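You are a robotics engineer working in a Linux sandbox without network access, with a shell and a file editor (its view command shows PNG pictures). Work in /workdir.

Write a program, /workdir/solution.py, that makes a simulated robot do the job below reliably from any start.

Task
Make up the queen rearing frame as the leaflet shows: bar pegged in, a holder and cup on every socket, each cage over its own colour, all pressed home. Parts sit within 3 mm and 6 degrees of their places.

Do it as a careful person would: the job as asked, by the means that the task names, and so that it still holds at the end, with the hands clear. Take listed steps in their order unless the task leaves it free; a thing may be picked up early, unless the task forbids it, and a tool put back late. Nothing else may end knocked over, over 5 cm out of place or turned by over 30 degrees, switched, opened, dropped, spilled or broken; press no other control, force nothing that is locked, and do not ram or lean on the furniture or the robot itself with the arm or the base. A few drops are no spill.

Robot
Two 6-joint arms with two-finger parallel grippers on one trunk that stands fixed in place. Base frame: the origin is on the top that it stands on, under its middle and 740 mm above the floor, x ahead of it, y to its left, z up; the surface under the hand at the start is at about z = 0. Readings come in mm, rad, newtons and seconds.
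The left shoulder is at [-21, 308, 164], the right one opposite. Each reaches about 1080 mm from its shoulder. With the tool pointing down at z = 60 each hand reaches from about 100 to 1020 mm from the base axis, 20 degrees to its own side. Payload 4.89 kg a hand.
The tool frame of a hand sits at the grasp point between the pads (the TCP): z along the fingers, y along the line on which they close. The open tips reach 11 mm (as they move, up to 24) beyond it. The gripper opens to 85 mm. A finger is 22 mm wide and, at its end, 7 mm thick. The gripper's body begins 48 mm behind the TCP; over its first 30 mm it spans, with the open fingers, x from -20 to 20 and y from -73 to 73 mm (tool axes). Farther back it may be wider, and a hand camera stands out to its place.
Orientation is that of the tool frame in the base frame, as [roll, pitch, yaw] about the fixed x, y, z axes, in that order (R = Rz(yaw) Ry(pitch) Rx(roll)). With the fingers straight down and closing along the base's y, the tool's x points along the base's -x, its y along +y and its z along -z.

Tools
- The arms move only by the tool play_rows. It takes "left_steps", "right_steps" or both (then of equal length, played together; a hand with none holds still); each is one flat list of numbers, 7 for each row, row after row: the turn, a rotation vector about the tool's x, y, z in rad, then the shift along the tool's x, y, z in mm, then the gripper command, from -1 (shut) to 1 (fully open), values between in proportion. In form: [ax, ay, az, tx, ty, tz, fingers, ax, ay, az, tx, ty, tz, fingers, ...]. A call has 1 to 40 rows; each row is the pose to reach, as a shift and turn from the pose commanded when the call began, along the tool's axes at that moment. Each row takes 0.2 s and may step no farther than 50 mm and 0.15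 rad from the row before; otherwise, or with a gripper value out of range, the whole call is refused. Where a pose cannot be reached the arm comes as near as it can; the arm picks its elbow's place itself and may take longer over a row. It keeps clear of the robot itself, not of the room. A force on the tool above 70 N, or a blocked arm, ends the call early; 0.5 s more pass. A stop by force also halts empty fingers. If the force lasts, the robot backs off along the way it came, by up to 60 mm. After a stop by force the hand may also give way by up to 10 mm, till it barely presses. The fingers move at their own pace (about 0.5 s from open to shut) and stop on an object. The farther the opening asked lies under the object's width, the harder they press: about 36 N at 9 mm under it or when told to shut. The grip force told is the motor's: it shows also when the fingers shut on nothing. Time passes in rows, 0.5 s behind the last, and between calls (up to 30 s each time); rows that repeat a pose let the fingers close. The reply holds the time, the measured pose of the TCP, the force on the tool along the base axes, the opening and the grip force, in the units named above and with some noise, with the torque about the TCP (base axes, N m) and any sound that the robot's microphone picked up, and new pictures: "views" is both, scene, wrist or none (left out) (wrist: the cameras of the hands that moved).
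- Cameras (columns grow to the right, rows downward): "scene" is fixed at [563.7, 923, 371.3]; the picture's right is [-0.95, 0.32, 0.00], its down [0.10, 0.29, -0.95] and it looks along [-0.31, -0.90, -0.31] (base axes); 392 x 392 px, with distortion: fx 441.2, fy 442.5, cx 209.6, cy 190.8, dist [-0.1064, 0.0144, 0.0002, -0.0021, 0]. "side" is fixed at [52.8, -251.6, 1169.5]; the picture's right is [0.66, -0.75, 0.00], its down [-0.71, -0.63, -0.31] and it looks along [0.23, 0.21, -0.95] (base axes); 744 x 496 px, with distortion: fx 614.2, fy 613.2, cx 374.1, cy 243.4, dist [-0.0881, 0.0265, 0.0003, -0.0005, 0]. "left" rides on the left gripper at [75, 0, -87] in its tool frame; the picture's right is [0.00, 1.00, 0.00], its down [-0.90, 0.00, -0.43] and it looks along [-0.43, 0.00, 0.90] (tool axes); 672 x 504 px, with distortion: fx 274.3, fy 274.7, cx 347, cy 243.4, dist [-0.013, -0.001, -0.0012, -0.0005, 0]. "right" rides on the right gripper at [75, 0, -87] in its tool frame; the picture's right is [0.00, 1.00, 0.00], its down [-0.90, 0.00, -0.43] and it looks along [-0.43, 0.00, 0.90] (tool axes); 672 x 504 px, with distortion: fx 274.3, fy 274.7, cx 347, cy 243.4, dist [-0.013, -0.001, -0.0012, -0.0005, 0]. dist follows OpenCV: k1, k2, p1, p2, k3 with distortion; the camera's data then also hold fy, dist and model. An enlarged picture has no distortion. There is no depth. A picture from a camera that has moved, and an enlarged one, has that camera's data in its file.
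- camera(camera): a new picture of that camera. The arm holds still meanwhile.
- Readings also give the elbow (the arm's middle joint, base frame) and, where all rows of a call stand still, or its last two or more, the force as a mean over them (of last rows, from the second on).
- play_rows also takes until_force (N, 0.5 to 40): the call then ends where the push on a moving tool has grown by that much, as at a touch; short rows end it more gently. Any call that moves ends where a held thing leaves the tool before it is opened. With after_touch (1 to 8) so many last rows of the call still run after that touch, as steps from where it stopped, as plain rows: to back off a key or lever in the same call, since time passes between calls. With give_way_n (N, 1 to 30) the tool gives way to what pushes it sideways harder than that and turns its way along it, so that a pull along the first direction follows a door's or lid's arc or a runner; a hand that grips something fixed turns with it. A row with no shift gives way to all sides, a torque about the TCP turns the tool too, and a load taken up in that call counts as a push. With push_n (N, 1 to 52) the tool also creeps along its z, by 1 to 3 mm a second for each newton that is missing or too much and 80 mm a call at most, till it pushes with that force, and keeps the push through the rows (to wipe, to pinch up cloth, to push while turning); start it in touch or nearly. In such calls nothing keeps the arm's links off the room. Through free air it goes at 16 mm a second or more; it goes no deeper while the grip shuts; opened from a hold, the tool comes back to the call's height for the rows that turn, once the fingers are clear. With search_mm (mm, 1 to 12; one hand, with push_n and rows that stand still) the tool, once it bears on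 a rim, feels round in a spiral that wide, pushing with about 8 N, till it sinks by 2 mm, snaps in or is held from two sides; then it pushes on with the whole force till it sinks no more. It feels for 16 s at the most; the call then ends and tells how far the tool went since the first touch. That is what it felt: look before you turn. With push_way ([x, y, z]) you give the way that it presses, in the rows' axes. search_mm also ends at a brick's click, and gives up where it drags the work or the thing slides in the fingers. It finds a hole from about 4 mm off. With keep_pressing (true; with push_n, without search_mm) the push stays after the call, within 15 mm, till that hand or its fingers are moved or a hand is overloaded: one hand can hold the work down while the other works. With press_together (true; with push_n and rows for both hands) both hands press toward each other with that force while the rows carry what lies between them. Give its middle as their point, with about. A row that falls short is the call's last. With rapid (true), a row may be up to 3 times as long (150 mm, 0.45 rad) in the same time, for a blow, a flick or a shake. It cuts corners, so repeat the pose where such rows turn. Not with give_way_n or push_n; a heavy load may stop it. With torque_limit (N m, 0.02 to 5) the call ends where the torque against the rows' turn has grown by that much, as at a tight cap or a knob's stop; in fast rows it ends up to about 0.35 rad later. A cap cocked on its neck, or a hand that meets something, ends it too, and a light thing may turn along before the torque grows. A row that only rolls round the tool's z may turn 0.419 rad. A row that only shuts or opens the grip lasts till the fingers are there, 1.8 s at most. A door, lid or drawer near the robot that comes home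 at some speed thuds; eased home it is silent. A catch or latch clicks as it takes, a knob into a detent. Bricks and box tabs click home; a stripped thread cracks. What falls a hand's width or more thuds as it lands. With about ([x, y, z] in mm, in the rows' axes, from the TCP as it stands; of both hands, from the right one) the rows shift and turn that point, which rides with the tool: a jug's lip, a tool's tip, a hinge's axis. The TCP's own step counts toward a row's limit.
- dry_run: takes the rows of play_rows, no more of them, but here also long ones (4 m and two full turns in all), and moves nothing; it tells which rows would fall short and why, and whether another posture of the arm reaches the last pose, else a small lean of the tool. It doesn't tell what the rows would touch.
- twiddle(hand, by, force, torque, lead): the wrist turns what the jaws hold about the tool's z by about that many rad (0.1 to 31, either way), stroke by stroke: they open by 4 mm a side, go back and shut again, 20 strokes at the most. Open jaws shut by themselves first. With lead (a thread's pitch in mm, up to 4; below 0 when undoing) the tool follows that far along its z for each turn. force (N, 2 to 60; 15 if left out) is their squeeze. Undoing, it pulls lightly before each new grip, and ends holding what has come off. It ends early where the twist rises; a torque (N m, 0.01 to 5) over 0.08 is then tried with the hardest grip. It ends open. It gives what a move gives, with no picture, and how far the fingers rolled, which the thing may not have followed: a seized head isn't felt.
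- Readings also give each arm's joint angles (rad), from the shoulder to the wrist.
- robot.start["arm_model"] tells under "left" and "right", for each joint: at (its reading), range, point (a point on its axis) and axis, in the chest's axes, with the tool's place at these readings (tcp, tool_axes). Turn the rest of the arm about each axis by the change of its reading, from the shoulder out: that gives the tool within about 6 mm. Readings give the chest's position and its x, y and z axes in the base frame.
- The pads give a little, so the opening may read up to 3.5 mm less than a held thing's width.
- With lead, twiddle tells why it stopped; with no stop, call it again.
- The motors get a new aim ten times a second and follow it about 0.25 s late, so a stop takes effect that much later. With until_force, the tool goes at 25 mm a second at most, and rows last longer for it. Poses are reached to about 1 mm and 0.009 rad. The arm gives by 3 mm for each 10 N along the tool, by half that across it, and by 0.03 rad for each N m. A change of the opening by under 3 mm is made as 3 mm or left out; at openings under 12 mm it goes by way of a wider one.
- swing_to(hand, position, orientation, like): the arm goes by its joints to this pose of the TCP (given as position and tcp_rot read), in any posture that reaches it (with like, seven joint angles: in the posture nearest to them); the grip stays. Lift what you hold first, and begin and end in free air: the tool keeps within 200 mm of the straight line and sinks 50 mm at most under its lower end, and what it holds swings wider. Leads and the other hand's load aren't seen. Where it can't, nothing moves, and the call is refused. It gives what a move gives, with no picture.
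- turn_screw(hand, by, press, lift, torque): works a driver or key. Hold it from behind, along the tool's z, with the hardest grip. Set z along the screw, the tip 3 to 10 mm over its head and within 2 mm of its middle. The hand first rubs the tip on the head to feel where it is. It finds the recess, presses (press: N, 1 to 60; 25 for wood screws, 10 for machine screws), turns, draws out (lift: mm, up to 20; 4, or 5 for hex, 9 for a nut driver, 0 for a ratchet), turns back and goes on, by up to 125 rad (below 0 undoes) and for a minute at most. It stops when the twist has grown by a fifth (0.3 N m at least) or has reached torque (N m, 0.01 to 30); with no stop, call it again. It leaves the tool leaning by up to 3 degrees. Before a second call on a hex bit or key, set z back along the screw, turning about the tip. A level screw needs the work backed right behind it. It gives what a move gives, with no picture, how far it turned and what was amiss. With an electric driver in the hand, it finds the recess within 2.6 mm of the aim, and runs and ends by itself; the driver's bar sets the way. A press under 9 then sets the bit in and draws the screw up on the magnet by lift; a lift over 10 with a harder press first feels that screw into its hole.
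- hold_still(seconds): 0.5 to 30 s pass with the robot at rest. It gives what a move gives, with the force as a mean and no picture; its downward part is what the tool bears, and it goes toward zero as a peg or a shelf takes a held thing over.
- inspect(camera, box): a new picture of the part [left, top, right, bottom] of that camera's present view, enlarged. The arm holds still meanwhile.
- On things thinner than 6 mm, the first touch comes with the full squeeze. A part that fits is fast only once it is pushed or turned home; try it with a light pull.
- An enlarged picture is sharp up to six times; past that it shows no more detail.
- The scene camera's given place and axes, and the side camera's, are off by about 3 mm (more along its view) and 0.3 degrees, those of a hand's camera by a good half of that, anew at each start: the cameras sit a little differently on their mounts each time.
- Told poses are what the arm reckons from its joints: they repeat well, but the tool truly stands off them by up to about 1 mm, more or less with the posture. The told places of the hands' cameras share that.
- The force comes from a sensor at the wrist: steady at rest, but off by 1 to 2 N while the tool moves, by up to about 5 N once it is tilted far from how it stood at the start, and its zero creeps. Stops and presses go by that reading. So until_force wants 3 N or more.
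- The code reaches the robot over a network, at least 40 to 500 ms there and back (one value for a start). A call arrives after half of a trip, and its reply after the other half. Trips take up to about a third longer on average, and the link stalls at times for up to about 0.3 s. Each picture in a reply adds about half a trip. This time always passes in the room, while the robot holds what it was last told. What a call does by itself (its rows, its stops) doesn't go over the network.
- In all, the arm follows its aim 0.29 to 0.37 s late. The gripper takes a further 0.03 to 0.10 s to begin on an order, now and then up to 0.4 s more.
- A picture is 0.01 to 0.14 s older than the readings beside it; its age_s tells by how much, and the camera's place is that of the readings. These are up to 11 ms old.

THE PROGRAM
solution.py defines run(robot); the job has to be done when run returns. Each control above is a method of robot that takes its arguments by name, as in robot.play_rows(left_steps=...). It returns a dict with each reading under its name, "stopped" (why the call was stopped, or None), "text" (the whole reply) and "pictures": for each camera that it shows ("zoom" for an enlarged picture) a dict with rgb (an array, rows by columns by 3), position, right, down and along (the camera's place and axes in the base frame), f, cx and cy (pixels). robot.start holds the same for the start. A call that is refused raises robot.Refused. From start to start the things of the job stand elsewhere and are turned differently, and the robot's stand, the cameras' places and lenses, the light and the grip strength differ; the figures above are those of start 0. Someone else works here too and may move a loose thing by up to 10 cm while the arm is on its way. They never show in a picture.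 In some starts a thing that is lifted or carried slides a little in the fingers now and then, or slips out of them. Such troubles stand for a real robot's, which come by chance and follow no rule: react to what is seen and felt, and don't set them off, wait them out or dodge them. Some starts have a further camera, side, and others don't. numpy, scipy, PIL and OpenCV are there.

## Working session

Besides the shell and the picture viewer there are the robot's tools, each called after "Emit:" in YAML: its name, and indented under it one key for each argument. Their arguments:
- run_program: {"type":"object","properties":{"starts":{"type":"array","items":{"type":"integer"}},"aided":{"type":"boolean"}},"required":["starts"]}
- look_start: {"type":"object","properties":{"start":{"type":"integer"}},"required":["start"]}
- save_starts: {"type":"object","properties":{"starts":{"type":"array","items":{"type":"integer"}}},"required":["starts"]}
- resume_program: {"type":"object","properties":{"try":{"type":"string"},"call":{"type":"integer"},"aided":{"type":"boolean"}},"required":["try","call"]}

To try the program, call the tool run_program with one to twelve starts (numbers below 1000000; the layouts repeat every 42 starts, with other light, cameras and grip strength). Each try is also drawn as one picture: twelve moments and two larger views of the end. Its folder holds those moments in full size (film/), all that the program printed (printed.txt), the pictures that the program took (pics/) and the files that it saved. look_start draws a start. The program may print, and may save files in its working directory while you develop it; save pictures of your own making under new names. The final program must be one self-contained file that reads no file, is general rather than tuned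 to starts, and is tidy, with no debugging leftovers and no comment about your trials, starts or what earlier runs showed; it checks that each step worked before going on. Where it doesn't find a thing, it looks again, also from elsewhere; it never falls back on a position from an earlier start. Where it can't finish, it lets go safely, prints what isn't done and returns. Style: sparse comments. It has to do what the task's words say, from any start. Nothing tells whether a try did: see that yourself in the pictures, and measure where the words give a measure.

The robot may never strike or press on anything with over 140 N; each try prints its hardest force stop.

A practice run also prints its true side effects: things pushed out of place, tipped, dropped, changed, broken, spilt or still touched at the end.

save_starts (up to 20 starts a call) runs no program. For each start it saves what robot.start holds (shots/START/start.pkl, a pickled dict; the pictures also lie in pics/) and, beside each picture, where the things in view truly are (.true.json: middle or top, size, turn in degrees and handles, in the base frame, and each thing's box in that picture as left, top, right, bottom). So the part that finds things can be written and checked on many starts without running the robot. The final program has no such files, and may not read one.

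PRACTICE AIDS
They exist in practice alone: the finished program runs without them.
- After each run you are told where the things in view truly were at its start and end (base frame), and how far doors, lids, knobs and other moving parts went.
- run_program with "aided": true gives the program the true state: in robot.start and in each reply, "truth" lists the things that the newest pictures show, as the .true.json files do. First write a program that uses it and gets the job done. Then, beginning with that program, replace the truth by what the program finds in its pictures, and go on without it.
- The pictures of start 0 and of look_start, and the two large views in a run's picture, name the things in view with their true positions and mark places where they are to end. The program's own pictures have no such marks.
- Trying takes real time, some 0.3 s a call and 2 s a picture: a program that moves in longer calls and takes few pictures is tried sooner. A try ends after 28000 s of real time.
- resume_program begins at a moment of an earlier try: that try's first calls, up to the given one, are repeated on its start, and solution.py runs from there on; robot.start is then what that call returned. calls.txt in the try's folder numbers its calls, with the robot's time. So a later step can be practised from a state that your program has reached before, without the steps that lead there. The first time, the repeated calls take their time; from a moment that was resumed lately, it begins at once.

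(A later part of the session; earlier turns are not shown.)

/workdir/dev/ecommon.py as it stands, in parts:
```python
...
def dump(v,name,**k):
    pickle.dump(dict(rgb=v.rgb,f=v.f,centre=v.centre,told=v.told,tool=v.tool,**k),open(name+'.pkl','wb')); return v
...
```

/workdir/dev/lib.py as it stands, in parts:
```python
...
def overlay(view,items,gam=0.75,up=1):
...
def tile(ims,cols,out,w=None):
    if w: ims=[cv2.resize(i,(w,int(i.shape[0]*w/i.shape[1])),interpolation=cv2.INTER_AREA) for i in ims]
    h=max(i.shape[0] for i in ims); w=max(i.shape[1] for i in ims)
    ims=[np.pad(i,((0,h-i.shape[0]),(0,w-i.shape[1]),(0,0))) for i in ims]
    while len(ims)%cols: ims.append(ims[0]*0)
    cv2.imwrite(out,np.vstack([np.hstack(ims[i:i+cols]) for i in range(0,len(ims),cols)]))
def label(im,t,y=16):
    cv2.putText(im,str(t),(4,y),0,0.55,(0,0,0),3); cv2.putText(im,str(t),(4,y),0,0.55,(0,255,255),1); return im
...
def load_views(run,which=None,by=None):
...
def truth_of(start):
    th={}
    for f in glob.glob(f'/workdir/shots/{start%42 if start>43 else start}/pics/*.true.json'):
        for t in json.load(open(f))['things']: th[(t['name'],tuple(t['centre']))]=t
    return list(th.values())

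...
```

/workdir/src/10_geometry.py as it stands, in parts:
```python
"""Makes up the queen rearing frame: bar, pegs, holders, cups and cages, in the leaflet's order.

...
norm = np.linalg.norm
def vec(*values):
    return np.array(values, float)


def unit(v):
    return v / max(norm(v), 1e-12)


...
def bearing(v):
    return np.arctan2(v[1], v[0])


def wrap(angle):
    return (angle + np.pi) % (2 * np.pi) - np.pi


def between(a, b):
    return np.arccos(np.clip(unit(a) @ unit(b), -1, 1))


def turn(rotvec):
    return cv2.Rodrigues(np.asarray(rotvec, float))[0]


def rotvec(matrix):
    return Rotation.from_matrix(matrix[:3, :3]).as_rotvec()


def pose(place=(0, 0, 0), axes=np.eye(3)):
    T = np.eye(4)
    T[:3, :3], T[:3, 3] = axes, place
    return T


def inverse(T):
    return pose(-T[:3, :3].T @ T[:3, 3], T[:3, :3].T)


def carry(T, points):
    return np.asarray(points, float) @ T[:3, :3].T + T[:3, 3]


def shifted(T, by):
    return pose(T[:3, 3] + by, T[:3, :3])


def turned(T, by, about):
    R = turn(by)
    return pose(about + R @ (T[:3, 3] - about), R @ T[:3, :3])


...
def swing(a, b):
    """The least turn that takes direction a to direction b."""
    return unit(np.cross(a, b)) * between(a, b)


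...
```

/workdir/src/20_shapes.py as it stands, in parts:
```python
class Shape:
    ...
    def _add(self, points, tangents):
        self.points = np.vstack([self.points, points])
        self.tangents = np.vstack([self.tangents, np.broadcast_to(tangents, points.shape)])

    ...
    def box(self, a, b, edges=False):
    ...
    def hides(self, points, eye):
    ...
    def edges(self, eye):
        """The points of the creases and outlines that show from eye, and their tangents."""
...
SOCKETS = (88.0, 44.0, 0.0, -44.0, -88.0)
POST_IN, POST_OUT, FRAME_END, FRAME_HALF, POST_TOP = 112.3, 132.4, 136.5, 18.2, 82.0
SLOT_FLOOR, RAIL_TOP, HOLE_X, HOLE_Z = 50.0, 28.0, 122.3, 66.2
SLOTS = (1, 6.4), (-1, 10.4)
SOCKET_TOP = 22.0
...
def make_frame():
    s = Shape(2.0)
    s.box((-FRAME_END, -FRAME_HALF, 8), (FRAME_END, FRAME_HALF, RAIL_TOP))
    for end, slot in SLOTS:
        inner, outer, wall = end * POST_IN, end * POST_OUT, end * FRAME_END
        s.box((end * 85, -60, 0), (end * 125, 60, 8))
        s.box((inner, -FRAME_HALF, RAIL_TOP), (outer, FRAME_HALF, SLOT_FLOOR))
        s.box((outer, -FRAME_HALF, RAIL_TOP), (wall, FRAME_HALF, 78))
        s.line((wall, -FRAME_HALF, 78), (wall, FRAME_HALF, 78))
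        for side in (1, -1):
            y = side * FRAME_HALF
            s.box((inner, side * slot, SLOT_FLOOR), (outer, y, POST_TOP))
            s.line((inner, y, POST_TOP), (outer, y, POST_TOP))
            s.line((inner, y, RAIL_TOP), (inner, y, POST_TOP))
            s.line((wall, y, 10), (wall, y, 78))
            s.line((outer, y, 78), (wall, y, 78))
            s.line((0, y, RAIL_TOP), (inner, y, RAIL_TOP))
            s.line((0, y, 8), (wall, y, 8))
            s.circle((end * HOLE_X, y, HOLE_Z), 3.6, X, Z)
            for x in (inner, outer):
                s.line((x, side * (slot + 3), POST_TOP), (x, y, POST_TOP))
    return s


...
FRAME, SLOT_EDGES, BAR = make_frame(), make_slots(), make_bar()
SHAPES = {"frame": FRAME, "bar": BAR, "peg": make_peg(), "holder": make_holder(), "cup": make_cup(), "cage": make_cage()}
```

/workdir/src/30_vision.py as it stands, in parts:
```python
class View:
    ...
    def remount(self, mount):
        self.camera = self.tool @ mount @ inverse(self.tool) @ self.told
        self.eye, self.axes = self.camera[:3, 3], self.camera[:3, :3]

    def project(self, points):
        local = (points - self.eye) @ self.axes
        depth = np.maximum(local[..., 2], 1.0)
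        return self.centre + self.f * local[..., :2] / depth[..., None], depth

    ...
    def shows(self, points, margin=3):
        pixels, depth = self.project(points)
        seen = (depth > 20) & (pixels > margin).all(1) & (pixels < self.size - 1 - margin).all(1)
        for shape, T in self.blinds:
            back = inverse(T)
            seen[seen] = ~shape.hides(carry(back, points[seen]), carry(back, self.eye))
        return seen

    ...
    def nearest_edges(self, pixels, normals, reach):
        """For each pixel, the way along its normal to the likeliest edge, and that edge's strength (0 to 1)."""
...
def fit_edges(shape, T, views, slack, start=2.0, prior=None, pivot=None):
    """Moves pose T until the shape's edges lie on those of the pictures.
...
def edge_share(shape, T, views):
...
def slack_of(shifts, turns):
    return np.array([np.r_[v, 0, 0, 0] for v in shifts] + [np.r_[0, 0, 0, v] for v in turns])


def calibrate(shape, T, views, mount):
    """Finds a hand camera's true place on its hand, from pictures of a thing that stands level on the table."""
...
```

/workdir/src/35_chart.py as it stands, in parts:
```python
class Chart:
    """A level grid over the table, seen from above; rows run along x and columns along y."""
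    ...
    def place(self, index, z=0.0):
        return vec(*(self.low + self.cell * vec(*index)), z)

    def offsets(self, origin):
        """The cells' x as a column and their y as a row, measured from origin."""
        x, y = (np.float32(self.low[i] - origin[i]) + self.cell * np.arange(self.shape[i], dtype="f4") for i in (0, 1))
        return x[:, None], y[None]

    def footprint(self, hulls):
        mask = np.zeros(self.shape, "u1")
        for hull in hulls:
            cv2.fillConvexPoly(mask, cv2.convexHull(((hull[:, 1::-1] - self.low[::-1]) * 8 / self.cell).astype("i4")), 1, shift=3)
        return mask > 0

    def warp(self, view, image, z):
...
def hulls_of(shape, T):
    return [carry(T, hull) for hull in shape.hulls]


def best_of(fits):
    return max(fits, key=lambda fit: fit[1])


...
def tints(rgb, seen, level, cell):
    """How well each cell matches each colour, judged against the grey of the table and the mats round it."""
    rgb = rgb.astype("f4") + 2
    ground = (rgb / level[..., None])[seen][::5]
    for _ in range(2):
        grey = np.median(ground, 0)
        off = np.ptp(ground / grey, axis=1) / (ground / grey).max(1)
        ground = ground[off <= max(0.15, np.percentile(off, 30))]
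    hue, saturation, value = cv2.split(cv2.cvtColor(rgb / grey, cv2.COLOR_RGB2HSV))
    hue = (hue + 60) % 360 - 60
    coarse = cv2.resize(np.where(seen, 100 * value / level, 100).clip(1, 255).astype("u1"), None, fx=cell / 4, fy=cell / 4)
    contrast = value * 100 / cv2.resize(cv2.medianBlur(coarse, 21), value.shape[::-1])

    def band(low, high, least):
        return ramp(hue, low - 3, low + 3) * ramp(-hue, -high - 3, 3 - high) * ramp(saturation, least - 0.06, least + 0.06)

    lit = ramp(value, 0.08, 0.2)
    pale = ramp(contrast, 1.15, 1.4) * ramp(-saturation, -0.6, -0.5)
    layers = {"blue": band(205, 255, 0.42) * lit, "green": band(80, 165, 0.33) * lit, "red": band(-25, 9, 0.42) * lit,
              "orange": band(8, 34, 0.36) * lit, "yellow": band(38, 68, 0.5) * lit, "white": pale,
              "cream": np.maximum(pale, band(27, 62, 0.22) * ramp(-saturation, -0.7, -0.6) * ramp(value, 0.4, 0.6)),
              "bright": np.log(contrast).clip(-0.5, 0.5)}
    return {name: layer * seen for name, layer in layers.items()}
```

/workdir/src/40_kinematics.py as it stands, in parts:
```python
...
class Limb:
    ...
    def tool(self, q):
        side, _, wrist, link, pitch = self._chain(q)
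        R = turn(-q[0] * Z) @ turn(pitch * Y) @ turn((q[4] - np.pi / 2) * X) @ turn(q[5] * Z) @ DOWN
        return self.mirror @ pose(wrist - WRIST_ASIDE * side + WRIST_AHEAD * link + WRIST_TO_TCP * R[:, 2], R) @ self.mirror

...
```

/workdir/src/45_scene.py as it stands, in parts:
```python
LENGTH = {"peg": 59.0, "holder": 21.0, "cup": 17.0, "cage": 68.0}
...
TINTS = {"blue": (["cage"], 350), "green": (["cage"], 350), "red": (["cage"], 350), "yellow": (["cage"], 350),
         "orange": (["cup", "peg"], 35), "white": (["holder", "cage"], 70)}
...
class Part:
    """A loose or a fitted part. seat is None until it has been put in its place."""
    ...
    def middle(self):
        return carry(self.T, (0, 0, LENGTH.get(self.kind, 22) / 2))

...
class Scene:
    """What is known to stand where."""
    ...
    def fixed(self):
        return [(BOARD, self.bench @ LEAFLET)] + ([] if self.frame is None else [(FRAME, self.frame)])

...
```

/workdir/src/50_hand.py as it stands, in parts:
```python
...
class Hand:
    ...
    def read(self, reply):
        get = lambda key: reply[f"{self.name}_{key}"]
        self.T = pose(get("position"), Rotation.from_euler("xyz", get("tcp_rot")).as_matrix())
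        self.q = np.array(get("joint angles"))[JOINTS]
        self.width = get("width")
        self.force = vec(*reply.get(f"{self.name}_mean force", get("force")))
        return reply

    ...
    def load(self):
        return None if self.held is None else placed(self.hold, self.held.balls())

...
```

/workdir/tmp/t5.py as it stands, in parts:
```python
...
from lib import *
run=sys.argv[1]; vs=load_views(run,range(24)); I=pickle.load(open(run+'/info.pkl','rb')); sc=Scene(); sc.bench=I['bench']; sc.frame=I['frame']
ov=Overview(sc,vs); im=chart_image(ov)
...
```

View /workdir/tmp/a.png

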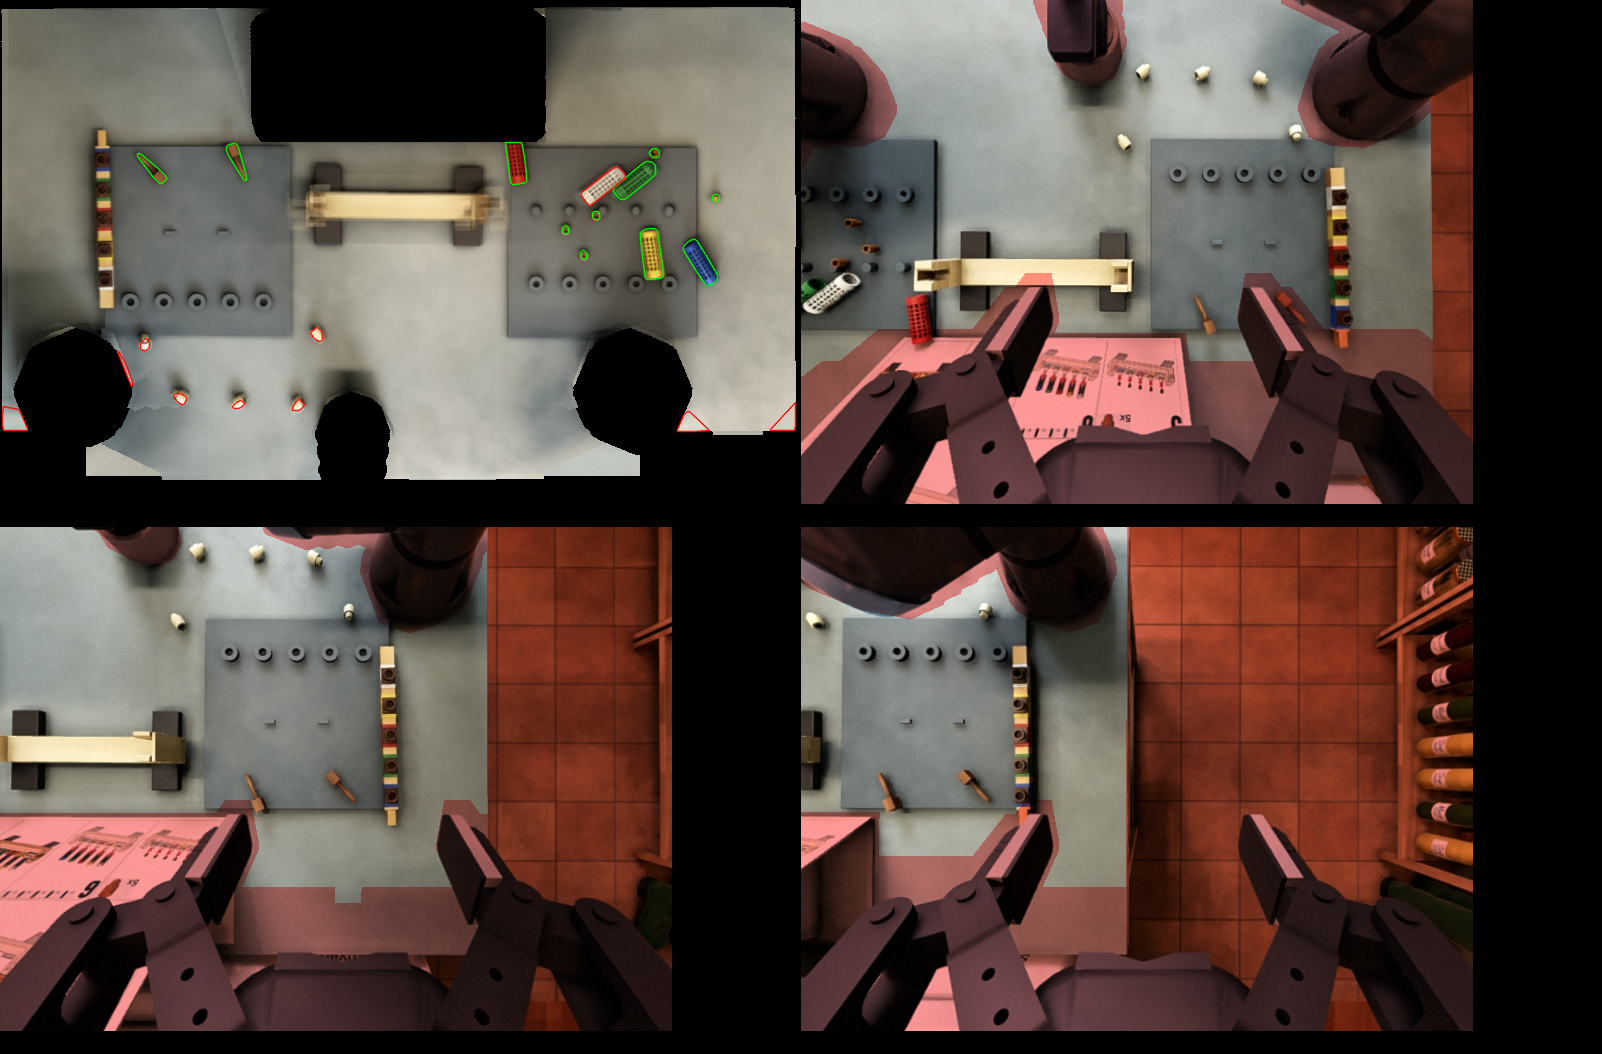

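```bash
cd /workdir; python3 - <<'E'
p='src/35_chart.py'; s=open(p).read()
a=s.index('    coarse = cv2.resize(np.where(seen'); b=s.index('    def band(')
s=s[:a]+'''    step = max(1, round(4 / cell))
    shade, known = (100 * value / level)[::step, ::step], seen[::step, ::step].astype("f4")
    filled = cv2.GaussianBlur(shade * known, (0, 0), 8) / (cv2.GaussianBlur(known, (0, 0), 8) + 1e-9)
    usual = cv2.medianBlur(np.where(known, shade, filled).clip(1, 255).astype("u1"), 21)
    contrast = value * 100 / cv2.resize(usual, value.shape[::-1])

'''+s[b:]
s=s.replace("[seen][::5]\n","[seen][::5]\n")
open(p,'w').write(s)
E
cat > tmp/t6.py <<'E'
import sys,time; sys.path.insert(0,'dev')
from lib import *
for run in sys.argv[1:]:
    I=pickle.load(open(run+'/info.pkl','rb')); tr={x['name']:x for x in truth_of(int(run.split('start')[1]))}; f=tr['rearing frame']; I['mount']={}
    for hand in ('left','right'):
        vs=load_views(run,[i[2] for i in I['info'] if i[0]=='cal' and i[1]==hand])
        if not vs: continue
        t=time.time(); F=I['frame']; slack=slack_of([10*X,10*Y],[0.05*Z])
        F,q0=best_of(fit_edges(FRAME,F@pose(by),vs,slack,3.0) for by in (0*X,4*X,-4*X,4*Y,-4*Y))
        both=[F,F@pose(axes=turn(np.pi*Z))]
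        F,m=calibrate(FRAME,F,vs,np.eye(4)); both=[F,F@pose(axes=turn(np.pi*Z))]; sh=[edge_share(SLOT_EDGES,T,vs) for T in both]; F=both[np.argmax(sh)]
        F,m=calibrate(FRAME,F,vs,m)
        print(run[-8:],hand,len(vs),'q0 %.2f'%q0,'slots',np.round(sh,2),'F',F[:3,3]-(*f['centre'][:2],0),round(np.degrees(wrap(bearing(F[:3,0])-np.radians(f['yaw']))),1),'m',m[:3,3],np.degrees(rotvec(m)),np.round([edge_share(FRAME,F,[v]) for v in vs],2),round(time.time()-t,1))
        I['mount'][hand]=m; I['frame']=F
    pickle.dump(I,open(run+'/info2.pkl','wb'))
E
python3 tmp/t6.py runs/019_start2 runs/021_start{0,12,15,33,38}
```

```text
9_start2 left 6 q0 0.37 slots [0.06 0.57] F [-0.02 -1.54 -0.14] 0.1 m [1.28 0.5  2.49] [-0.18  0.02  0.07] [0.84 0.85 0.87 0.82 0.91 0.85] 1.0
9_start2 right 6 q0 0.25 slots [0.58 0.09] F [-0.47 -0.83 -0.32] 0.1 m [-0.63  0.87  4.23] [-0.17 -0.11 -0.04] [0.81 0.89 0.63 0.89 0.54 0.85] 1.1
1_start0 left 6 q0 0.61 slots [0.11 0.63] F [ 0.45 -0.07 -0.51] 0.4 m [-0.14  0.07  1.91] [ 0.05 -0.08  0.02] [0.8  0.84 0.61 0.88 0.63 0.86] 1.1
1_start0 right 6 q0 0.32 slots [0.46 0.09] F [-0.27  0.47 -0.83] 0.5 m [ 0.23 -0.22  2.61] [ 0.07 -0.11 -0.31] [0.86 0.81 0.51 0.77 0.39 0.87] 1.1
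_start12 left 6 q0 0.35 slots [0.65 0.06] F [ 0.81  0.22 -0.23] 0.3 m [-0.22 -0.18  5.71] [-0.2  -0.04 -0.06] [0.83 0.88 0.59 0.86 0.45 0.82] 1.1
_start12 right 6 q0 0.34 slots [0.5  0.08] F [0.71 0.4  0.17] 0.2 m [-0.52 -0.46  2.28] [0.1  0.08 0.17] [0.72 0.52 0.56 0.74 0.46 0.68] 1.1
_start15 left 6 q0 0.29 slots [0.08 0.33] F [-0.82 -0.73  0.01] -0.3 m [0.34 0.87 4.96] [0.06 0.1  0.02] [0.84 0.7  0.58 0.86 0.6  0.77] 1.1
_start15 right 6 q0 0.29 slots [0.51 0.07] F [-0.12 -0.38  0.42] -0.3 m [-1.25  0.12  4.25] [ 0.02 -0.16  0.11] [0.78 0.77 0.89 0.76 0.73 0.74] 1.1
_start33 left 5 q0 0.26 slots [0.17 0.23] F [-0.36 -0.89  0.74] -0.2 m [ 0.73  0.34 -0.84] [-0.11 -0.08  0.1 ] [0.47 0.32 0.09 0.32 0.55] 0.9
_start33 right 6 q0 0.43 slots [0.67 0.09] F [-0.29  0.   -0.69] -0.2 m [-0.22  0.24  4.85] [-0.02 -0.11 -0.02] [0.89 0.88 0.56 0.7  0.48 0.78] 1.1
_start38 left 6 q0 0.30 slots [0.7 0.1] F [ 0.85 -0.1  -0.45] -0.4 m [ 0.93 -0.23  1.31] [ 0.08  0.14 -0.26] [0.86 0.79 0.62 0.8  0.53 0.83] 1.1
_start38 right 6 q0 0.48 slots [0.67 0.07] F [ 0.56  0.15 -0.71] -0.4 m [-0.87 -0.24  3.06] [-0.1   0.09  0.  ] [0.78 0.88 0.57 0.87 0.45 0.65] 1.2
```

```bash
cd /workdir; cat > tmp/t7.py <<'E'
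import sys,time; sys.path.insert(0,'dev')
from lib import *
import lib
names='IN OUT END HALF TOP WALL RAIL HX HZ HR FOOT WHALF RHALF'.split()
d0=vec(112.3,132.4,136.5,18.2,82,78,28,122.3,66.2,3.6,8,18.2,18.2)
def build(d):
    IN,OUT,END,HALF,TOP,WALL,RAIL,HX,HZ,HR,FOOT,WH,RH=d
    s=make_frame(); s.points=np.zeros((0,3)); s.tangents=np.zeros((0,3))
    def line(a,b,n):
        a,b=vec(*a),vec(*b); s._add(a+np.outer((np.arange(n)+0.7)/(n+0.4),b-a),unit(b-a))
    for end,slot in SLOTS:
        i,o,w=end*IN,end*OUT,end*END
        line((w,-WH,WALL),(w,WH,WALL),18)
        for side in(1,-1):
            y=side*HALF
            line((i,y,TOP),(o,y,TOP),10); line((i,y,RAIL),(i,y,TOP),27); line((w,side*WH,10),(w,side*WH,WALL),34); line((o,side*WH,WALL),(w,side*WH,WALL),2)
            line((0,side*RH,RAIL),(i,side*RH,RAIL),56); line((0,side*RH,FOOT),(w,side*RH,FOOT),68)
            t=np.linspace(0,2*np.pi,16,endpoint=False)[:,None]; s._add(vec(end*HX,y,HZ)+HR*(np.cos(t)*X+np.sin(t)*Z),np.cos(t)*Z-np.sin(t)*X)
            for x in(i,o): line((x,side*(slot+3),TOP),(x,y,TOP),4)
    return s
sets=[]
for run in sys.argv[1:]:
    I=pickle.load(open(run+'/info2.pkl','rb'))
    for hand in ('left','right'):
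        if run.endswith('33') and hand=='left': continue
        vs=load_views(run,[i[2] for i in I['info'] if i[0]=='cal' and i[1]==hand]); m=I['mount'][hand]
        for v in vs: v.remount(m); v.extra=np.zeros(3)
        F,_=fit_edges(FRAME,I['frame'],vs,slack_of(np.eye(3),[0.01*Z]),1.0); sets.append([vs,F,m])
base=build(d0); D=np.stack([build(d0+e).points-base.points for e in np.eye(len(d0))],2); nd=len(d0); d=d0.copy()
for reach in (1.0,1.0,0.8,0.8,0.6,0.6,0.5,0.4,0.4,0.3,0.3,0.3):
    P=base.points+D@(d-d0); blocks=[]; S=np.eye(nd)/3**2; gs=-(d-d0)/3**2
    for vs,F,m in sets:
        n=12+3*len(vs); st=1/np.r_[20,20,0.3,0.002,0.002,0.1,2,2,3,[0.004]*3,[0.3]*(3*len(vs))]**2
        gone=np.r_[0,0,F[2,3],swing(Z,F[:3,2]),m[:3,3],rotvec(m),np.concatenate([v.extra for v in vs])]
        H=np.zeros((n+nd,n+nd)); H[:n,:n]=np.diag(st); g=np.r_[-st*gone,np.zeros(nd)]
        for k,v in enumerate(vs):
            Fv=shifted(F,v.extra); eye=carry(inverse(Fv),v.eye); ok=~base.hides(base.points,eye); pts=carry(Fv,P); ok&=v.shows(pts); pts=pts[ok]
            px,depth=v.project(pts); al=v.project(pts+0.1*base.tangents[ok]@F[:3,:3].T)[0]-px; L=norm(al,axis=1); nr=al[:,::-1]*(1,-1)/L[:,None]
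            sc=v.f/185; r=max(1.5,reach*sc); off,sg=v.nearest_edges(px,nr,r); w=sg/(1+(off/(0.6*r))**2)**2*(L*depth>0.025*v.f)
            gains=np.column_stack([v.f*nr,-((px-v.centre)*nr).sum(1)])@v.axes.T/depth[:,None]; R=v.tool[:3,:3]
            J=np.zeros((len(pts),n+nd)); J[:,:12]=np.hstack([gains,np.cross(pts-F[:3,3],gains),-gains@R,-np.cross(pts-v.tool[:3,3],gains)@R]); J[:,12+3*k:15+3*k]=gains
            J[:,n:]=np.einsum('ij,ijk->ik',gains@F[:3,:3],D[ok]); w=w*40/max(w.sum(),40)
            H+=J.T@(w[:,None]*J); g+=J.T@(w*off)
        A=np.linalg.inv(H[:n,:n]); S+=H[n:,n:]-H[n:,:n]@A@H[:n,n:]; gs+=g[n:]-H[n:,:n]@A@g[:n]; blocks.append((A,H[:n,n:],g[:n]))
    dd=np.linalg.solve(S,gs); d+=dd
    for s,(A,B,g) in zip(sets,blocks):
        mv=A@(g-B@dd); s[1]=shifted(turned(s[1],mv[3:6],s[1][:3,3]),mv[:3]); s[2]=pose(mv[6:9],turn(mv[9:12]))@s[2]
        for k,v in enumerate(s[0]): v.remount(s[2]); v.extra+=mv[12+3*k:15+3*k]
print(dict(zip(names,d.round(2).tolist())),np.sqrt(np.diag(np.linalg.inv(S))))
for vs,F,m in sets: print(F[2,3].round(2),m[:3,3],np.degrees(rotvec(m)),np.abs([v.extra for v in vs]).max(0))
E
python3 tmp/t7.py runs/019_start2 runs/021_start{0,12,15,33,38}
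```

```text
{'IN': 112.04, 'OUT': 132.49, 'END': 136.92, 'HALF': 18.56, 'TOP': 82.2, 'WALL': 78.06, 'RAIL': 25.61, 'HX': 121.93, 'HZ': 66.8, 'HR': 3.62, 'FOOT': 12.04, 'WHALF': 18.54, 'RHALF': 18.59} [0.07 0.07 0.08 0.07 0.21 0.2  0.25 0.07 0.21 0.04 0.4  0.08 0.07]
0.04 [ 1.85  0.6  -0.68] [-0.19  0.11  0.07] [0.07 0.18 0.3 ]
0.03 [-0.17  1.15  1.  ] [-0.03 -0.01 -0.06] [0.04 0.22 0.25]
-0.11 [ 0.37  0.11 -1.59] [ 0.07 -0.03 -0.  ] [0.19 0.12 0.17]
0.0 [ 0.63 -0.24 -1.24] [ 0.05 -0.03 -0.25] [0.26 0.21 0.3 ]
0.06 [ 0.43 -0.21  2.27] [-0.22 -0.03 -0.07] [0.17 0.07 0.3 ]
0.02 [ 0.12 -0.33  0.54] [ 0.11 -0.09  0.03] [0.21 0.12 0.22]
0.05 [1.12 0.87 1.77] [0.04 0.03 0.07] [0.3  0.26 0.2 ]
0.11 [-0.65  0.14  1.72] [-0.06 -0.09 -0.  ] [0.19 0.13 0.24]
-0.01 [0.29 0.2  0.96] [-0.03 -0.02 -0.03] [0.21 0.31 0.23]
-0.03 [ 1.65 -0.2  -2.36] [ 0.11  0.1  -0.17] [0.1  0.12 0.18]
-0.15 [-0.14 -0.16 -0.61] [-0.03  0.    0.12] [0.16 0.18 0.39]
```

```bash
cd /workdir
python3 - <<'E'
p='src/20_shapes.py'; s=open(p).read()
s=s.replace("112.3, 132.4, 136.5, 18.2, 82.0","112.0, 132.5, 137.0, 18.5, 82.0").replace("SLOT_FLOOR, RAIL_TOP, HOLE_X, HOLE_Z = 50.0, 28.0, 122.3, 66.2","SLOT_FLOOR, RAIL_TOP, HOLE_X, HOLE_Z = 51.0, 25.8, 122.0, 66.7")
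s=s.replace("SLOTS = (1, 6.4), (-1, 10.4)","SLOTS = (1, 6.5), (-1, 10.5)")
s=s.replace("s.box((-FRAME_END, -FRAME_HALF, 8), (FRAME_END","s.box((-FRAME_END, -FRAME_HALF, 12), (FRAME_END").replace("(end * 125, 60, 8))","(end * 125, 60, 12))").replace("s.line((wall, y, 10), (wall, y, 78))","s.line((wall, y, 12), (wall, y, 78))").replace("s.line((0, y, 8), (wall, y, 8))","s.line((0, y, 12), (wall, y, 12))")
open(p,'w').write(s)
E
cat > src/47_closeup.py <<'E'
def resting_poses(kind):
    """The ways that a part may lie or stand, with its middle over the origin and its lowest point at z = 0."""
    tilts = {"peg": (90, 72), "holder": (0, 50, 70, 90, 112, 180), "cup": (0, 70, 90, 180), "cage": (0, 90, 180)}[kind]
    points = np.vstack(SHAPES[kind].hulls)
    for tilt in np.radians(tilts):
        for yaw in np.linspace(0, 2 * np.pi, 36 if LENGTH[kind] > 30 else 20, endpoint=False) if np.sin(tilt) > 0.1 else [0]:
            R = turn(yaw * Z) @ turn(tilt * Y)
            yield pose(-R[:, 2] * (1, 1, 0) * LENGTH[kind] / 2 - (points @ R[2]).min() * Z, R)


def part_slack(kind, T, shift, angle):
    turns = [angle * T[:3, 0], angle * T[:3, 1]] + ([angle * T[:3, 2]] if kind in ("peg", "bar") else [])
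    return slack_of(np.eye(3) * shift, turns)


def fit_part(kind, T, views, start=1.5, shift=(3, 3, 2), angle=0.15):
    return fit_edges(SHAPES[kind], T, views, part_slack(kind, T, shift, angle), start)


class Closeup:
    """Pictures of one spot, in which small parts are made out by their colour and their edges."""

    def __init__(self, scene, views, point, span=150, without=()):
        self.scene, self.z = scene, scene.level(point) + 9.0
        self.chart = Chart(point[:2] - span / 2, point[:2] + span / 2, 0.7)
        known = scene.fixed() + [(part.shape, part.T) for part in scene.parts if part not in without]
        self.views, self.layers, self.open = [], [], []
        for view in views:
            layers, mask = scene.layers(self.chart, view, self.z, known)
            if layers:
                self.views.append(view)
                self.layers.append(layers)
                self.open.append(self.chart.warp(view, mask.astype("f4"), self.z) > 0.98)

    def shadow(self, view, shape, T):
        hulls = [hull - view.eye for hull in hulls_of(shape, T)]
        return self.chart.footprint([view.eye + hull * (self.z - view.eye[2]) / hull[:, 2:] for hull in hulls])

    def evidence(self, kind, tint):
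        """For each picture, how much each cell speaks for such a part (1) or against it (-1)."""
        size = 7 if kind == "cage" else 3
        tint = "cream" if kind == "holder" else tint
        return [(2 * cv2.morphologyEx(layers[tint], cv2.MORPH_CLOSE, np.ones((size, size))) - 1) * shown
                for layers, shown in zip(self.layers, self.open)]

    def cover(self, kind, T, evidence):
        """The evidence inside a part's outline: its mean, and its sum in mm2 for each picture."""
        cells = np.concatenate([e[self.shadow(view, SHAPES[kind], T)] for view, e in zip(self.views, evidence)])
        return cells.sum() / max(len(cells), 1), cells.sum() * self.chart.cell ** 2 / len(evidence)

    def guesses(self, kind, evidence, near, within):
        x, y = self.chart.offsets(near)
        allowed, guesses = np.hypot(x, y) < within, []
        centre = np.array(self.chart.shape) // 2
        for level in {self.scene.level(near + (within + 8) * step) for step in (0 * X, X, -X, Y, -Y)}:
            for rest in resting_poses(kind):
                T, score = shifted(rest, self.chart.place(centre, level)), 0
                for view, e in zip(self.views, evidence):
                    shadow = self.shadow(view, SHAPES[kind], T)
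                    cells = np.vstack([np.argwhere(shadow), centre])
                    (i, j), (k, m) = cells.min(0), cells.max(0) + 1
                    anchor = int(centre[1] - j), int(centre[0] - i)
                    score = score + cv2.filter2D(e, -1, shadow[i:k, j:m].astype("f4"), anchor=anchor, borderType=cv2.BORDER_CONSTANT)
                best = np.unravel_index(np.where(allowed, score, -1e9).argmax(), score.shape)
                guesses.append((score[best], shifted(rest, self.chart.place(best, level))))
        return sorted(guesses, key=lambda guess: -guess[0])

    def make_out(self, kind, tint, near, within):
        """The likeliest pose of such a part near this point, with the share of its edges found and its cover."""
        evidence = self.evidence(kind, tint)
        guesses, starts = self.guesses(kind, evidence, near, within), []
        for score, T in guesses:
            if score > 0.6 * guesses[0][0] > 0 and len(starts) < 7 and all(
                    between(T[:3, 2], S[:3, 2]) > 0.5 or norm(T[:3, 3] - S[:3, 3]) > 6 for S in starts):
                starts.append(T)
        fits = [(None, 0.0, 0.0, 0.0)]
        for T in starts:
            T, share = fit_part(kind, T, self.views, 2.0)
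            fits.append((T, share, *self.cover(kind, T, evidence)))
        return max(fits, key=lambda fit: fit[1] * np.sqrt(max(fit[3], 0)))
E
python3 tmp/t6.py runs/019_start2 runs/021_start{0,12,15,33,38} | cut -c1-150 | head -4
cat > tmp/t8.py <<'E'
import sys,time; sys.path.insert(0,'dev')
from lib import *
ims=[]; KN={'peg':'locking peg','holder':'cup holder','cup':'cell cup','cage':'queen cage'}; keep=[]
for run in sys.argv[1:]:
    I=pickle.load(open(run+'/info2.pkl','rb')); tr=truth_of(int(run.split('start')[1])); sc=Scene(); sc.bench=I['bench']; sc.frame=I['frame']; sc.parts=[Part('bar',I['bar'])]
    for tint,mid,ns in [i for i in I['info'] if i[0]!='cal' and i[2]]:
        vs=load_views(run,ns)
        for v in vs: v.remount(I['mount'][v.meta['hand']])
        t=time.time(); cu=Closeup(sc,vs,mid)
        if not cu.views: continue
        fits={k:cu.make_out(k,tint,mid,15) for k in TINTS[tint][0]}
        k=max(fits,key=lambda k:fits[k][1]*np.sqrt(max(fits[k][3],0))*(fits[k][2]>0.4)); T,q,c,a=fits[k]
        if T is None: print(run[-7:],tint,mid,'none'); continue
        P=Part(k,T); near=[x for x in tr if x['name']==KN[k] and norm(P.middle-x['centre'])<12]
        print(run[-7:],tint[:3],k,len(vs),'q %.2f c %.2f a %d'%(q,c,a),'tilt %d'%np.degrees(between(T[:3,2],Z)),(P.middle-near[0]['centre']).round(1) if near else P.middle.round(),near[0]['tilt'] if near else '',[(j,round(float(f[1]),2),round(float(f[2]),2)) for j,f in fits.items() if j!=k],'%.1fs'%(time.time()-t))
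        keep.append((run,ns,k,tint,T,q))
        for v in vs:
            im=overlay(v,[(P.shape,T)]); x,y=v.project(P.middle)[0].astype(int); h=int((LENGTH[k]*0.6+8)*v.f/185); im=np.pad(im,((h,h),(h,h),(0,0)))[y:y+2*h,x:x+2*h]; ims.append(label(cv2.resize(im,(160,160),interpolation=cv2.INTER_AREA),'%.2f'%q))
tile(ims,10,'tmp/a.png'); pickle.dump(keep,open('tmp/keep.pkl','wb'))
E
python3 tmp/t8.py runs/021_start{12,38}
```

```text
9_start2 left 6 q0 0.34 slots [0.06 0.57] F [-0.07 -1.43 -0.3 ] 0.2 m [1.87 0.68 0.05] [-0.19  0.1   0.02] [0.86 0.87 0.83 0.95 0.86 0.79] 1.1
9_start2 right 6 q0 0.28 slots [0.48 0.09] F [-0.44 -0.78  0.02] 0.2 m [-0.28  1.29  1.36] [ 0.02  0.06 -0.11] [0.9  0.81 0.68 0.84 0.7  0.87] 1.1
1_start0 left 6 q0 0.65 slots [0.11 0.6 ] F [ 0.45 -0.1  -0.46] 0.4 m [ 0.4   0.1  -0.86] [ 0.04 -0.03 -0.04] [0.89 0.87 0.72 0.91 0.68 0.92] 1.1
1_start0 right 6 q0 0.44 slots [0.55 0.1 ] F [-0.47  0.35 -0.45] 0.5 m [ 0.8  -0.33 -0.74] [-0.02 -0.07 -0.27] [0.79 0.76 0.77 0.73 0.63 0.88] 1.1
start12 whi holder 2 q 0.74 c 0.89 a 315 tilt 91 [289. 257.   9.]  [('cage', 0.0, 0.0)] 0.8s
start12 whi holder 2 q 0.66 c 0.90 a 260 tilt 176 [0.2 0.2 0.2] 180 [('cage', 0.0, 0.0)] 0.7s
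start12 ora peg 2 q 0.60 c 0.87 a 574 tilt 90 [0.4 0.8 0.2] 0 [('cup', 0.32, 1.0)] 0.8s
start12 whi holder 2 q 0.81 c 0.97 a 347 tilt 90 [-0.1 -0.2  1. ] 90 [('cage', 0.0, 0.0)] 0.7s
start12 whi holder 1 q 0.85 c 0.92 a 289 tilt 90 [0.  0.3 0.1] 90 [('cage', 0.0, 0.0)] 0.4s
start12 whi holder 2 q 0.71 c 0.85 a 299 tilt 89 [-0.3  0.2 -0.1] 90 [('cage', 0.0, 0.0)] 1.2s
start12 ora peg 2 q 0.66 c 0.72 a 459 tilt 90 [-0.2  0.5 -0.2] 0 [('cup', 0.32, 0.95)] 0.8s
start12 white [513.16  45.19  14.  ] none
start12 red cage 2 q 0.74 c 0.97 a 1912 tilt 90 [0.3 0.1 0.2] 90 [] 0.4s
start12 ora cup 2 q 0.69 c 0.69 a 128 tilt 2 [ 0.2  0.3 -0.5] 0 [('peg', 0.0, 0.0)] 1.1s
start12 ora cup 2 q 0.70 c 0.70 a 131 tilt 1 [ 0.2  0.2 -0.6] 0 [('peg', 0.0, 0.0)] 0.6s
start12 gre cage 2 q 0.70 c 0.95 a 1797 tilt 89 [ 355. -158.   20.]  [] 0.4s
start12 blu cage 2 q 0.69 c 0.95 a 1864 tilt 90 [ 404. -138.   20.]  [] 0.4s
start12 ora cup 2 q 0.69 c 0.67 a 124 tilt 2 [ 0.2  0.  -0.7] 0 [('peg', 0.0, 0.0)] 0.6s
start12 yel cage 2 q 0.74 c 0.92 a 1753 tilt 89 [0.2 0.4 0.2] 89 [] 0.7s
start12 ora cup 2 q 0.60 c 0.84 a 175 tilt 93 [ 1.   0.3 -0.1] 90 [('peg', 0.0, 0.0)] 0.7s
start12 ora cup 2 q 0.67 c 0.62 a 116 tilt 2 [ 0.   0.  -0.4] 0 [('peg', 0.0, 0.0)] 0.6s
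start12 whi cage 2 q 0.73 c 0.65 a 1245 tilt 89 [ 0.8 -0.1 -0.2] 90 [('holder', 0.41, 0.6)] 0.9s
start38 ora peg 2 q 0.72 c 0.75 a 458 tilt 90 [ 0.2 -0.5 -0.8] 0 [('cup', 0.2, 0.96)] 0.8s
start38 ora peg 2 q 0.74 c 0.91 a 594 tilt 90 [ 0.1  0.5 -0.1] 0 [('cup', 0.3, 1.0)] 1.3s
start38 whi holder 2 q 0.75 c 0.98 a 350 tilt 90 [0.6 0.6 0.2] 90 [('cage', 0.0, 0.0)] 1.2s
start38 whi holder 1 q 0.88 c 0.94 a 296 tilt 90 [-0.2 -0.2  0.3] 90 [('cage', 0.0, 0.0)] 0.4s
start38 whi holder 2 q 0.58 c 0.89 a 328 tilt 50 [ 0.4 -0.3  0.3] 46 [('cage', 0.0, 0.0)] 1.3s
start38 whi holder 2 q 0.73 c 0.84 a 294 tilt 89 [156. 313.   8.]  [('cage', 0.0, 0.0)] 0.7s
start38 whi holder 2 q 0.70 c 0.75 a 267 tilt 89 [ 0.3 -0.3  0.2] 90 [('cage', 0.0, 0.0)] 1.2s
start38 red cage 2 q 0.37 c 0.93 a 1807 tilt 91 [ 0.   0.4 -3.2] 98 [] 0.4s
start38 ora cup 2 q 0.67 c 0.72 a 134 tilt 2 [-0.4  0.3 -0.3] 0 [('peg', 0.0, 0.0)] 0.6s
start38 yel cage 2 q 0.79 c 0.95 a 1841 tilt 89 [-0.6 -0.1  0.5] 89 [] 0.7s
start38 gre cage 2 q 0.69 c 0.95 a 1835 tilt 89 [ 451. -169.   19.]  [] 0.4s
start38 blu cage 2 q 0.65 c 0.92 a 1776 tilt 89 [ 362. -193.   20.]  [] 0.5s
start38 whi cage 2 q 0.75 c 0.87 a 1685 tilt 89 [ 0.2  0.1 -0.5] 89 [('holder', 0.41, 0.73)] 0.9s
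start38 ora cup 2 q 0.67 c 0.88 a 163 tilt 2 [-0.5  0.  -0.3] 0 [('peg', 0.0, 0.0)] 0.6s
start38 ora cup 2 q 0.50 c 0.82 a 179 tilt 92 [ 0.6 -0.2 -1.2] 90 [('peg', 0.0, 0.0)] 0.7s
start38 ora cup 2 q 0.72 c 0.85 a 156 tilt 2 [ 0.   0.2 -0.7] 0 [('peg', 0.0, 0.0)] 0.6s
start38 ora cup 2 q 0.68 c 0.80 a 163 tilt 2 [-0.1  0.3 -0.8] 0 [('peg', 0.0, 0.0)] 1.1s
```

View /workdir/tmp/a.png

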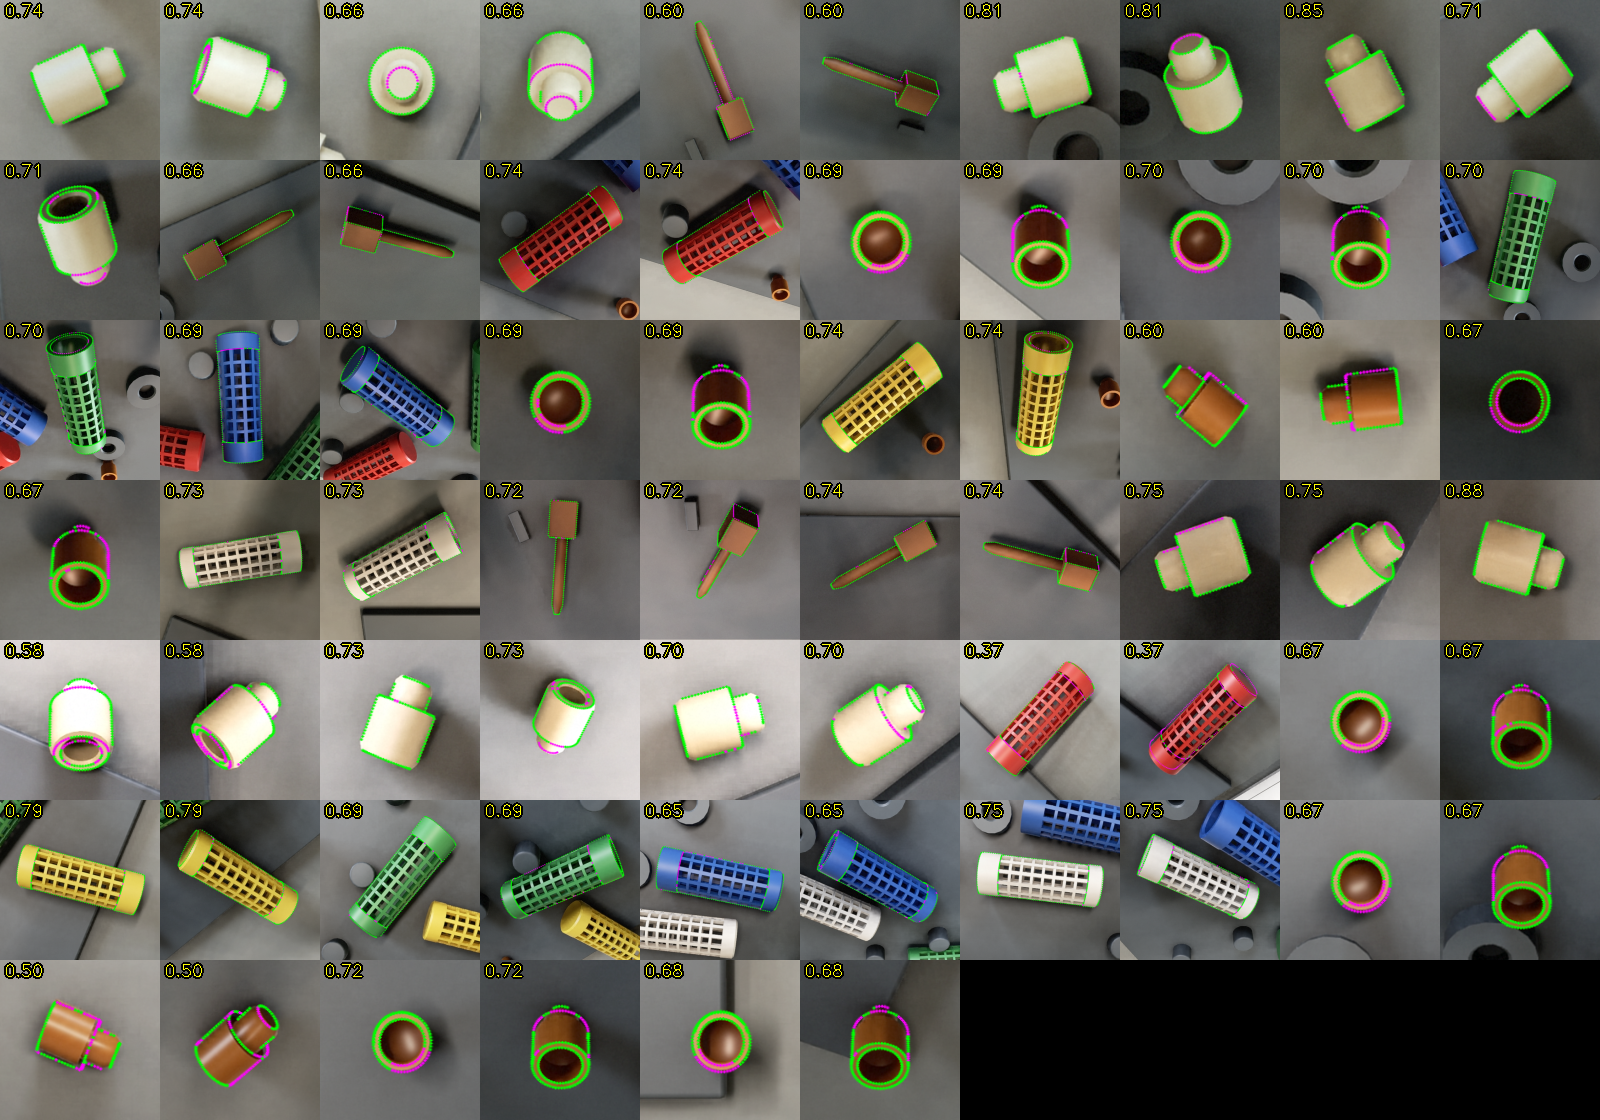

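```bash
cd /workdir; sed -i 's/"cage": (0, 90, 180)}/"cage": (0, 79, 90, 101, 180)}/' src/47_closeup.py
python3 - <<'E'
p='src/47_closeup.py'; s=open(p).read()
s=s.replace("between(T[:3, 2], S[:3, 2]) > 0.5 or norm(T[:3, 3] - S[:3, 3]) > 6 for S in starts","norm(ends(kind, T) - ends(kind, S), axis=1).max() > 5 for S in starts").replace("len(starts) < 7","len(starts) < 10")
s=s.replace('''def part_slack(''','''def ends(kind, T):
    return carry(T, [(0, 0, 0), (0, 0, LENGTH[kind])])


def part_slack(''')
open(p,'w').write(s)
E
python3 tmp/t8.py runs/019_start2 runs/021_start{0,12,15,33,38} > tmp/o.txt; awk '$6<0.6' tmp/o.txt; wc -l tmp/o.txt
python3 - <<'E'
import sys,time; sys.path.insert(0,'dev')
from lib import *
ims=[]
for run,ns,k,tint,T,q in pickle.load(open('tmp/keep.pkl','rb')):
    if k=='cup' and T[2,2]<0.5:
        I=pickle.load(open(run+'/info2.pkl','rb'))
        for v in load_views(run,ns):
            v.remount(I['mount'][v.meta['hand']]); x,y=v.project(Part(k,T).middle)[0].astype(int); h=int(15*v.f/185)
            ims.append(cv2.resize(((v.rgb[y-h:y+h,x-h:x+h,::-1]/255.)**0.7*255).astype('u1'),(420,420),interpolation=cv2.INTER_CUBIC))
tile(ims,3,'tmp/a.png')
E
```

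```text
_start0 whi holder 2 q 0.03 c 0.11 a 38 tilt 110 [ 491. -110.   10.]  [('cage', 0.0, 0.0)] 1.2s
_start0 whi cage 2 q 0.47 c 0.79 a 1484 tilt 89 [-0.3  0.9 -0.4] 90 [('holder', 0.35, 0.61)] 1.7s
_start0 ora cup 2 q 0.59 c 0.63 a 117 tilt 2 [-0.5  0.2 -0.2] 0 [('peg', 0.0, 0.0)] 0.6s
_start0 blu cage 2 q 0.45 c 0.85 a 1621 tilt 90 [ 352. -241.   20.]  [] 1.1s
_start0 gre cage 2 q 0.52 c 0.84 a 1587 tilt 80 [ 353. -105.   17.]  [] 1.0s
start15 ora cup 2 q 0.55 c 0.68 a 128 tilt 2 [-0.2 -0.   0. ] 0 [('peg', 0.0, 0.0)] 0.6s
start33 ora peg 2 q 0.59 c 0.71 a 477 tilt 91 [-0.4 -2.2  2.5] 0 [('cup', 0.24, 0.64)] 0.9s
start33 whi holder 2 q 0.39 c 0.70 a 258 tilt 112 [ 1.7 -1.6  3.5] 90 [('cage', 0.0, 0.0)] 1.2s
start33 whi holder 2 q 0.19 c 0.54 a 198 tilt 50 [3.6 0.  3.5] 90 [('cage', 0.0, 0.0)] 1.2s
start33 ora cup 2 q 0.59 c 0.84 a 142 tilt 178 [ 0.3  0.4 -0.5] 180 [('peg', 0.0, 0.0)] 0.6s
start38 whi holder 2 q 0.58 c 0.89 a 328 tilt 50 [ 0.4 -0.3  0.3] 46 [('cage', 0.0, 0.0)] 2.1s
start38 ora cup 2 q 0.50 c 0.82 a 179 tilt 92 [ 0.6 -0.2 -1.2] 90 [('peg', 0.0, 0.0)] 0.7s
104 tmp/o.txt
```

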